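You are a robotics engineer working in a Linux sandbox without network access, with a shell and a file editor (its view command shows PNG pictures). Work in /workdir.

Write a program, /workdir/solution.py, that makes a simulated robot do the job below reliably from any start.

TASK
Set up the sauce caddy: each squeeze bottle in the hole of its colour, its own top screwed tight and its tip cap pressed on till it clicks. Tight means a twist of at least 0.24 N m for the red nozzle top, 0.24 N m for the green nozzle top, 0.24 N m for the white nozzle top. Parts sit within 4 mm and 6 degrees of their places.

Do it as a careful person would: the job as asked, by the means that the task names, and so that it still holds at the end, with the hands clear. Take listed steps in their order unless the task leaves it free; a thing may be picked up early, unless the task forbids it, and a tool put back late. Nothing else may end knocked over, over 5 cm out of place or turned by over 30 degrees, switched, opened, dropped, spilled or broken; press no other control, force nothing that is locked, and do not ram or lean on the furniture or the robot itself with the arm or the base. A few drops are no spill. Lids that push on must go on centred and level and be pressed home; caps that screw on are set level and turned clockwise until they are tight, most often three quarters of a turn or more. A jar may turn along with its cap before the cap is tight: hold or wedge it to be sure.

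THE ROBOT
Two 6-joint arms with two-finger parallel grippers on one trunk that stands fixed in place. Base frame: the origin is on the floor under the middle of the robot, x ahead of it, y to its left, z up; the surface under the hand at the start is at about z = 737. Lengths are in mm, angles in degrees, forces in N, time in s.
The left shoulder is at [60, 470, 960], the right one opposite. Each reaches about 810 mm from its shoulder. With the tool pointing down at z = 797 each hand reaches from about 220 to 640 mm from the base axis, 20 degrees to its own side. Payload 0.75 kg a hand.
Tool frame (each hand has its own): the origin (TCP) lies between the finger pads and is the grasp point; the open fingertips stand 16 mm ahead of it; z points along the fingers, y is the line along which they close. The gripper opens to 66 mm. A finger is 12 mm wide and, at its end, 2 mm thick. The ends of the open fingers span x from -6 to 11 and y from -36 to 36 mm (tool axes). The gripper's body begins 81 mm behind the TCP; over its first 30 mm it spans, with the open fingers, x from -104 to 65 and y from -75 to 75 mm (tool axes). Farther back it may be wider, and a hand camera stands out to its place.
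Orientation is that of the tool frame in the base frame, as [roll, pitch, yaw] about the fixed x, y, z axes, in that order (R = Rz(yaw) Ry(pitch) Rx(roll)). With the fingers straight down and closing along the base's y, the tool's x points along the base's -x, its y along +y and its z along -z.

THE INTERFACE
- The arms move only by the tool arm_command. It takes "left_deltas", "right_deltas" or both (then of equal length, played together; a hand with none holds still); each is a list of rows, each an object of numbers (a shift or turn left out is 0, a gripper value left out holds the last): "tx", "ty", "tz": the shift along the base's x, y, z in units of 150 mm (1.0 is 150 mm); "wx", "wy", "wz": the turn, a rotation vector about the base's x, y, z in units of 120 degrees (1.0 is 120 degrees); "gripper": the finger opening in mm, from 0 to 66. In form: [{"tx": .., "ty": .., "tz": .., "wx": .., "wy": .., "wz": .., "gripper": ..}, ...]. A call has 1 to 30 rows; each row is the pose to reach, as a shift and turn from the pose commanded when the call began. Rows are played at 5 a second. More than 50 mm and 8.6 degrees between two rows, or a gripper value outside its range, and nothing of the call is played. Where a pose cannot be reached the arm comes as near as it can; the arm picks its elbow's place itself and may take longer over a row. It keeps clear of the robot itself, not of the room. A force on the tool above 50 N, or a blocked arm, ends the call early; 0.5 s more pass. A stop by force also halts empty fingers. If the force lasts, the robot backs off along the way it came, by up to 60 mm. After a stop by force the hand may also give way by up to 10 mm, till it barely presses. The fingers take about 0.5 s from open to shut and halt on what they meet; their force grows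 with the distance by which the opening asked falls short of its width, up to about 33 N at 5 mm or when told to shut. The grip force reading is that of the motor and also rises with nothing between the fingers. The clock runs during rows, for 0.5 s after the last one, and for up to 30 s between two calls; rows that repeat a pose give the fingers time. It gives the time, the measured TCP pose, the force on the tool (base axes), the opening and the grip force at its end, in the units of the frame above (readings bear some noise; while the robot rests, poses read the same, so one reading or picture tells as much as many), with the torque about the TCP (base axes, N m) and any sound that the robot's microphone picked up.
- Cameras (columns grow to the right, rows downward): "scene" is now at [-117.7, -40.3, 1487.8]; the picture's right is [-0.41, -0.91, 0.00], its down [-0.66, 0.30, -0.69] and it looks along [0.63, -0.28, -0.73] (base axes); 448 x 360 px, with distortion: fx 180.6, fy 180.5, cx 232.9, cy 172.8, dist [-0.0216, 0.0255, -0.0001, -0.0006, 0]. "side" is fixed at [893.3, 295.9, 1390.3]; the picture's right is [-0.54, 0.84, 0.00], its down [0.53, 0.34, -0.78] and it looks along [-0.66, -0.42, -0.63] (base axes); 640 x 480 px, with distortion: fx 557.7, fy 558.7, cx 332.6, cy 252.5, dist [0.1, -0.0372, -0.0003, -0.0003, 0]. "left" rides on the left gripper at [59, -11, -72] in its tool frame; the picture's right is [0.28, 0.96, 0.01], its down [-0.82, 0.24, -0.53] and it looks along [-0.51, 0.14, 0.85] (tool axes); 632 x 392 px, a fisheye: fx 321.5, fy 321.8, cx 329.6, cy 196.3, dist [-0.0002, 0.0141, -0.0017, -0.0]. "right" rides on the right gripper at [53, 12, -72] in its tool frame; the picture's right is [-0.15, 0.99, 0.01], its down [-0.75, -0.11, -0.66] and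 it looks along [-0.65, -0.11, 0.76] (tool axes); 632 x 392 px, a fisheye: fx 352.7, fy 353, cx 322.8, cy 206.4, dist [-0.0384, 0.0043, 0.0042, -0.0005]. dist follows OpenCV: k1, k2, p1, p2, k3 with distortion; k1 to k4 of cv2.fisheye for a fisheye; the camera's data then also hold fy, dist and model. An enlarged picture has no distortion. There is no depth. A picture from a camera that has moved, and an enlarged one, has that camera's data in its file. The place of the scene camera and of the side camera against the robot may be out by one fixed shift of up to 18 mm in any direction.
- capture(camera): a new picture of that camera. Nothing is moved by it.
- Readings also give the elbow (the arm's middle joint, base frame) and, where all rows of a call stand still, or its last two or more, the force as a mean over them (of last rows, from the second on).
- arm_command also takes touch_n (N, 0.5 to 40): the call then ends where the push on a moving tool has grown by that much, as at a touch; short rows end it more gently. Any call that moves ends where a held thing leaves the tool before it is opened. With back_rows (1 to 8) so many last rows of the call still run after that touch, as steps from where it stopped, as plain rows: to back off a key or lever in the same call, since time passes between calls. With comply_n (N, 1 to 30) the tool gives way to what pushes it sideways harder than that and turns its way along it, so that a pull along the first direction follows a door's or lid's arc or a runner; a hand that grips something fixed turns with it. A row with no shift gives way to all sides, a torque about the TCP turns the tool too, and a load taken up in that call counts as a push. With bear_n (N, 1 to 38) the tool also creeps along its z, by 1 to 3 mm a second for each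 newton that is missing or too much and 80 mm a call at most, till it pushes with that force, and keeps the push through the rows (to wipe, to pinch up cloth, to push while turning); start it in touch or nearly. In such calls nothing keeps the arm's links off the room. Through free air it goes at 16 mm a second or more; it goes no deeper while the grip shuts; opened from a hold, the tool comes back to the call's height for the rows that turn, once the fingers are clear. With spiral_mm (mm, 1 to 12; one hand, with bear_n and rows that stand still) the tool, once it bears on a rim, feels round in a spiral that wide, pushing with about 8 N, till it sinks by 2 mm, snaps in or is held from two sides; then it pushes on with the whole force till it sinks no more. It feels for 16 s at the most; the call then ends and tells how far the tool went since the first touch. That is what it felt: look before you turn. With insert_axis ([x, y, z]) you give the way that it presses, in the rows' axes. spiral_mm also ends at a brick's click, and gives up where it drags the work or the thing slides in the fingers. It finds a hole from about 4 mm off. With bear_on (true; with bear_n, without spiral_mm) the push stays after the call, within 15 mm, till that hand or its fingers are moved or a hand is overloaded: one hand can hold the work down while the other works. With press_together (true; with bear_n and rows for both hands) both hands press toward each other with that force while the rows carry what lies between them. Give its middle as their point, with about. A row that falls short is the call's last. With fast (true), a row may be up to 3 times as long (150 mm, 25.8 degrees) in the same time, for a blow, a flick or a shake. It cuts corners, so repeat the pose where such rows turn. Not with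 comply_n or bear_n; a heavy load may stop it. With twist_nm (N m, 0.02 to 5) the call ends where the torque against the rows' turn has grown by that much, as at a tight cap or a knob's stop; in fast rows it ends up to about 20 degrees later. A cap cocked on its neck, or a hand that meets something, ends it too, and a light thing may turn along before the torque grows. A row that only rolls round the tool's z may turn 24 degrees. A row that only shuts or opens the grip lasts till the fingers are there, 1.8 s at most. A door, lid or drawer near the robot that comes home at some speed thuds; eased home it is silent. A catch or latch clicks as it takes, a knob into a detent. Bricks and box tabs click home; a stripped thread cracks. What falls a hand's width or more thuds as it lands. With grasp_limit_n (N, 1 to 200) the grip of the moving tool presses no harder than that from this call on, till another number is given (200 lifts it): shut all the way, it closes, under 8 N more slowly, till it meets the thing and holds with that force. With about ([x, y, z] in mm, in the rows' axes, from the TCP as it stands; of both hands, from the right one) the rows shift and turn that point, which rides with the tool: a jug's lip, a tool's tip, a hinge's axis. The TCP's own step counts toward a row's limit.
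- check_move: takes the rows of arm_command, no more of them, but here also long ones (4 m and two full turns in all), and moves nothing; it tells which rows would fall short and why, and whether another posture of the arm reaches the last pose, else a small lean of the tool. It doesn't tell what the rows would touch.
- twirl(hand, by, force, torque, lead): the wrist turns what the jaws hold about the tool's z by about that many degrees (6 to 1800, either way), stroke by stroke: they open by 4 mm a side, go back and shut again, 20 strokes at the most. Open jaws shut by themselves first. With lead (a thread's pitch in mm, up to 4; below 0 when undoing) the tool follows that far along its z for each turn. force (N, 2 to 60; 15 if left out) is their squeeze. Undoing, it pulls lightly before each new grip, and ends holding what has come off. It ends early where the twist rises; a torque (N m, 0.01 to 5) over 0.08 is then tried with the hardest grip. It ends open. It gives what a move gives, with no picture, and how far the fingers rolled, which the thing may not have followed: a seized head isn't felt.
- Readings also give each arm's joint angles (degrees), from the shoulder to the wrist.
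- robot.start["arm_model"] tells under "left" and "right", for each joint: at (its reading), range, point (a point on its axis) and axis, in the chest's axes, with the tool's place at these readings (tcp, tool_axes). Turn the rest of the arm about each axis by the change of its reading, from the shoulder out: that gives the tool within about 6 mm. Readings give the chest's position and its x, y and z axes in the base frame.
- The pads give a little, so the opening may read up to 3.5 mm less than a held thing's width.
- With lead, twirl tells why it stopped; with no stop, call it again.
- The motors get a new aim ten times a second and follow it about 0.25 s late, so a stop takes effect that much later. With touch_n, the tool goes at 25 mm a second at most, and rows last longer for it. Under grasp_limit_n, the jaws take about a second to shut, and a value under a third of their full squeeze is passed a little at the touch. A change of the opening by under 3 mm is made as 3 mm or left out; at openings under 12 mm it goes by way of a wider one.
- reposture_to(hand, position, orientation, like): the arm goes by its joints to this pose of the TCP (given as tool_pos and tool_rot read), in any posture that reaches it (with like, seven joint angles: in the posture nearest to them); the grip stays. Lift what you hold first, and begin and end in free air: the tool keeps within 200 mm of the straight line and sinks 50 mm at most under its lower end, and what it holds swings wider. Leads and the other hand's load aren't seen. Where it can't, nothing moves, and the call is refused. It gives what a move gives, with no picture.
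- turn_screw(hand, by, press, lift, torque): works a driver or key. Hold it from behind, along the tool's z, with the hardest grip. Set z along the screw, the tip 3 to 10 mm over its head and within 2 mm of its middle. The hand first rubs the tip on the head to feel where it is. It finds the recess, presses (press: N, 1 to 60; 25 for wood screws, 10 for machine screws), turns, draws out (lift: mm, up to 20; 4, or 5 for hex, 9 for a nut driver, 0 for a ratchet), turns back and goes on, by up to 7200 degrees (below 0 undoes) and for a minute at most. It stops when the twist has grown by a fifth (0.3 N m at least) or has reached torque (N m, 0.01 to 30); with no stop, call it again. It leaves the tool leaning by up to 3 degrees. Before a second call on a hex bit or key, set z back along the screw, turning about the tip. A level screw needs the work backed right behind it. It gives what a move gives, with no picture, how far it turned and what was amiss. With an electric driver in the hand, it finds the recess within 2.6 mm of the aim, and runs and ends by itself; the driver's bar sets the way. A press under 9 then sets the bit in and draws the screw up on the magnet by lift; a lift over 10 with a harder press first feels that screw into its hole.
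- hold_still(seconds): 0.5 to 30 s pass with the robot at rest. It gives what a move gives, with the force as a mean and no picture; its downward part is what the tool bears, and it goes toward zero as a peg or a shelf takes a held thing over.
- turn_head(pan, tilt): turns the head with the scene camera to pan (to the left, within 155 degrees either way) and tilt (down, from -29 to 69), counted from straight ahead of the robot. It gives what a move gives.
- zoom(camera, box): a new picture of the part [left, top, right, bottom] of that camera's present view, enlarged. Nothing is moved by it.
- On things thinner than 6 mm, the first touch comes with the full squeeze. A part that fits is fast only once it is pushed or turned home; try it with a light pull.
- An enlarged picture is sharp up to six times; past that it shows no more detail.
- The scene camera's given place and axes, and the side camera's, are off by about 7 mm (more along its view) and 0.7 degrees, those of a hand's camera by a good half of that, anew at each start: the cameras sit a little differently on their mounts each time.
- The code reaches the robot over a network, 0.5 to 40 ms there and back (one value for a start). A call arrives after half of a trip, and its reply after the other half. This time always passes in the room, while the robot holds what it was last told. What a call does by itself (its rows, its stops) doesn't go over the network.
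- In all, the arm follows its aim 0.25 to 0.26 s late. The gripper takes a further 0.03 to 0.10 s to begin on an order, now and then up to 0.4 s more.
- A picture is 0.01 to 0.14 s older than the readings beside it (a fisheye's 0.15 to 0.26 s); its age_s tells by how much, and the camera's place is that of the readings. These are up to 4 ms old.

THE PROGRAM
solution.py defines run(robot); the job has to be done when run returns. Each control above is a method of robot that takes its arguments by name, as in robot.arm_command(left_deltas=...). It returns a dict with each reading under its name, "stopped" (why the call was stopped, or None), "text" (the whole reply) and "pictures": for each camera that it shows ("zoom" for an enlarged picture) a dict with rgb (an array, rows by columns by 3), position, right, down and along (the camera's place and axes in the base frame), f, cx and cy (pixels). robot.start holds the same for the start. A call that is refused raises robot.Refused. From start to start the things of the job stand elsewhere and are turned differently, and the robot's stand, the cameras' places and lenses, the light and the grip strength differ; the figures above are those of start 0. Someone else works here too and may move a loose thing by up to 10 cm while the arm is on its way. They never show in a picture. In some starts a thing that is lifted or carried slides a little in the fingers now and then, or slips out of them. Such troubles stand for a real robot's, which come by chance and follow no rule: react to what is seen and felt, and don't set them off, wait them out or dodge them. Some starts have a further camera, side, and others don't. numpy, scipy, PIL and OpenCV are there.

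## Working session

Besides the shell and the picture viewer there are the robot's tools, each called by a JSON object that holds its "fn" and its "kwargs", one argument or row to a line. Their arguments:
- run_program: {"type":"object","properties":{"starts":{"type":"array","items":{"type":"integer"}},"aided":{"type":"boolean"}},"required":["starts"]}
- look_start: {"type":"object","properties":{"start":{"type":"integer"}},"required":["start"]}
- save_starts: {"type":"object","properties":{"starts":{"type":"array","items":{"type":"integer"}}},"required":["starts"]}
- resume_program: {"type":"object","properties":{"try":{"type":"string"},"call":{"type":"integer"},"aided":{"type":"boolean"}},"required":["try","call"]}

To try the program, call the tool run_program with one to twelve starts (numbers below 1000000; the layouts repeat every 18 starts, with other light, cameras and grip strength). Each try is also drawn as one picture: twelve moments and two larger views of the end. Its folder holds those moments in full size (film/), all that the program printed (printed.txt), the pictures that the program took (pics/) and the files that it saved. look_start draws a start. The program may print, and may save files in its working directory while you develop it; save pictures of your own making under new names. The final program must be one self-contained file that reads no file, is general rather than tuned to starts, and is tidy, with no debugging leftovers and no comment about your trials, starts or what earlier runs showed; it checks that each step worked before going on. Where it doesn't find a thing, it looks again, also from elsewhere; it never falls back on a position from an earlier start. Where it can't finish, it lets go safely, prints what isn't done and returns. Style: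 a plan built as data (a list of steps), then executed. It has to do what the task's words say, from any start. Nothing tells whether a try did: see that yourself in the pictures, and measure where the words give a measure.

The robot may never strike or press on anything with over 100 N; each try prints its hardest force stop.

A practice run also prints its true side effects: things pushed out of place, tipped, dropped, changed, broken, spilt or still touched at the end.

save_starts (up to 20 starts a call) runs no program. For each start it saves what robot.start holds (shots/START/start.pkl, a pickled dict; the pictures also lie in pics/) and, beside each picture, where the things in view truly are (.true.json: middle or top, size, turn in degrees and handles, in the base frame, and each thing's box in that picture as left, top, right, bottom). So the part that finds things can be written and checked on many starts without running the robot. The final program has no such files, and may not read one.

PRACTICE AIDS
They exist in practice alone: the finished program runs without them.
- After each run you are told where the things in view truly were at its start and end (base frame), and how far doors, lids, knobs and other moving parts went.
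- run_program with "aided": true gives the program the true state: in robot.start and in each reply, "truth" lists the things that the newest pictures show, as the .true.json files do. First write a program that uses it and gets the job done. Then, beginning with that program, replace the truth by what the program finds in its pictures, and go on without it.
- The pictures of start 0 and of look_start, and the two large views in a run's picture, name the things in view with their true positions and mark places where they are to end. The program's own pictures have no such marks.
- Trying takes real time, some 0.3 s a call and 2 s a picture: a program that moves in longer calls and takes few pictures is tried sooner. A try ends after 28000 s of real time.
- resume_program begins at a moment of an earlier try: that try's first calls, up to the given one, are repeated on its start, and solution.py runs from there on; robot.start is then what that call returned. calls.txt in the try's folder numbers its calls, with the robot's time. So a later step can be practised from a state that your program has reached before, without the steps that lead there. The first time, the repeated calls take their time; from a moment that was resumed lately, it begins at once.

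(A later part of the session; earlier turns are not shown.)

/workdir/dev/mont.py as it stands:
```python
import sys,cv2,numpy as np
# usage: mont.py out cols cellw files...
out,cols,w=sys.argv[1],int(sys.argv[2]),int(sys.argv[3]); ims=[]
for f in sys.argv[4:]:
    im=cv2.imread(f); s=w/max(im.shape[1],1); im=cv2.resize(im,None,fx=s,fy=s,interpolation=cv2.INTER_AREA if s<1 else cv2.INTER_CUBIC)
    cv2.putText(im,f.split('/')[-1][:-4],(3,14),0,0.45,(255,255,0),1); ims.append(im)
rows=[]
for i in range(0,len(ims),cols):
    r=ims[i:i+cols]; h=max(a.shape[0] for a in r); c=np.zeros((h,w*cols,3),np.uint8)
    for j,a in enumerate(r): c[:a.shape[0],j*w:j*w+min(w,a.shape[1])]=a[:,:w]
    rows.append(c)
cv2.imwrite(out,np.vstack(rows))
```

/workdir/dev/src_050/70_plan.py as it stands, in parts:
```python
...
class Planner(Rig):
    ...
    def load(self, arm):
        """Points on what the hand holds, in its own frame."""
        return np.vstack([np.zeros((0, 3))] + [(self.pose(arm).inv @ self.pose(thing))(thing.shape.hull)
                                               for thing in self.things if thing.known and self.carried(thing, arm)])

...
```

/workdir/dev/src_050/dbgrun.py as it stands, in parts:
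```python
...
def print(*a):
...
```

View /tmp/m.png

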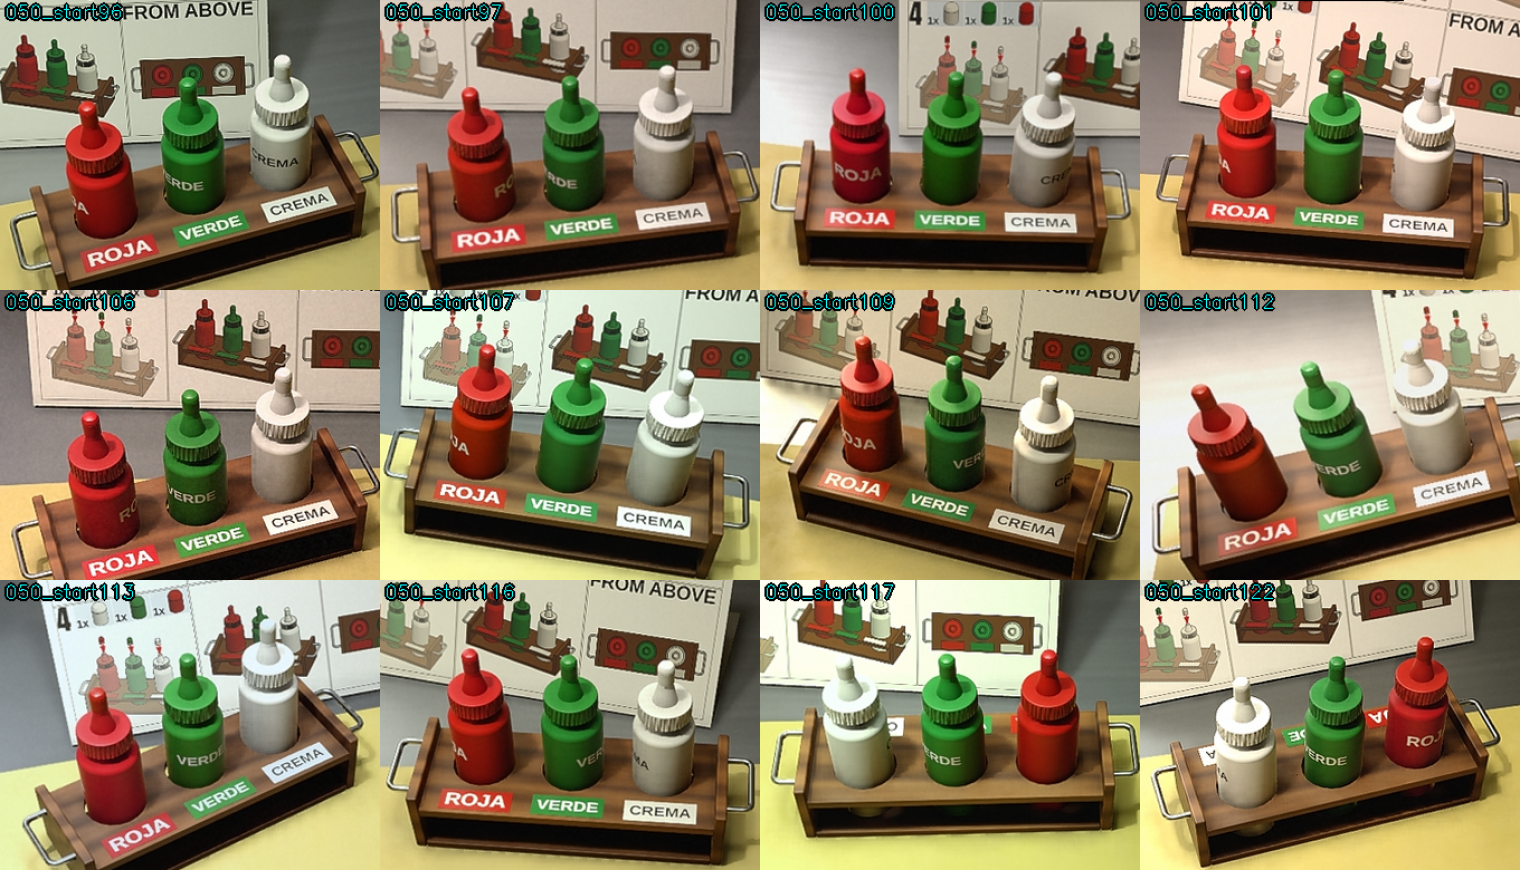

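```bash
cd /workdir && python3 - <<'E'
import glob,os,json
sel=[]
for s in 97,113,116,100:
    d=f'runs/050_start{s}'
    L=[l.split() for l in open(d+'/calls.txt')]
    calls=[int(l[0]) for l in L if l[3] in('capture','zoom')]
    fs=sorted([f for f in glob.glob(d+'/pics/*.png') if not os.path.basename(f).startswith('000')],key=lambda f:int(os.path.basename(f).split('_')[0]))
    m=dict(zip(calls,fs)); h=[int(l[0]) for l in L if l[3]=='turn_head'][2]
    hand=lambda c: json.load(open(m[c][:-3]+'json'))['position'][2]<1350
    print(s,''.join(('H' if hand(c) else 's') if c in m else '.' for c in range(h-48,h)))
    sel+=[m[max(c for c in calls if c<h and (s!=100 or hand(c)))]]
    if s==100: sel+=[m[c] for c in [c for c in calls if c<h and hand(c)][-4:-2]]
os.system('python3 dev/mont.py /tmp/m.png 3 330 '+' '.join(sel))
E
```

```text
97 ...............H.........................H...sHH
113 .................H.......................H...sss
116 H.H.sss..sssH.....H.sssH...H.H....sssH....H..sss
100 sssH.sssss..sssssH.......HH..sssss...H.H...sssss
```

View /tmp/m.png

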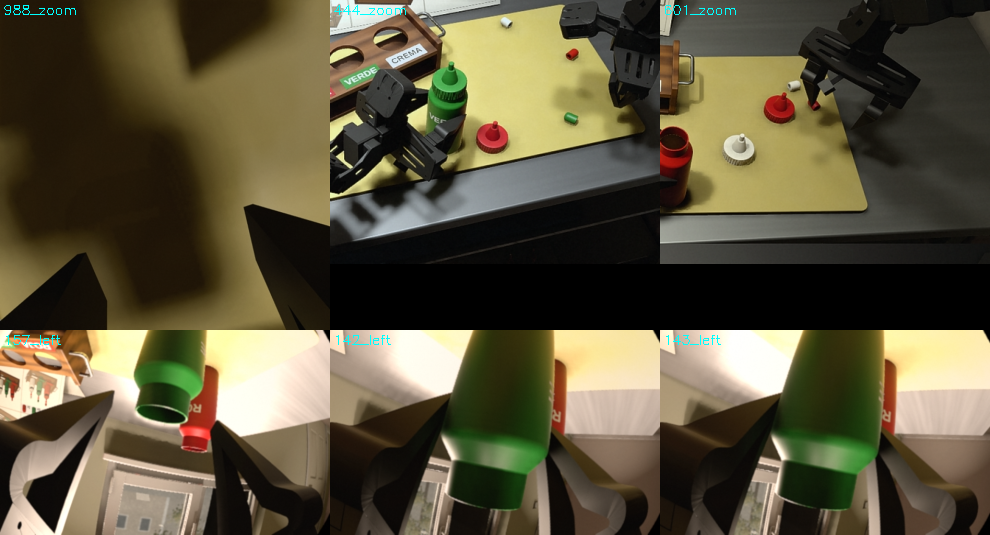

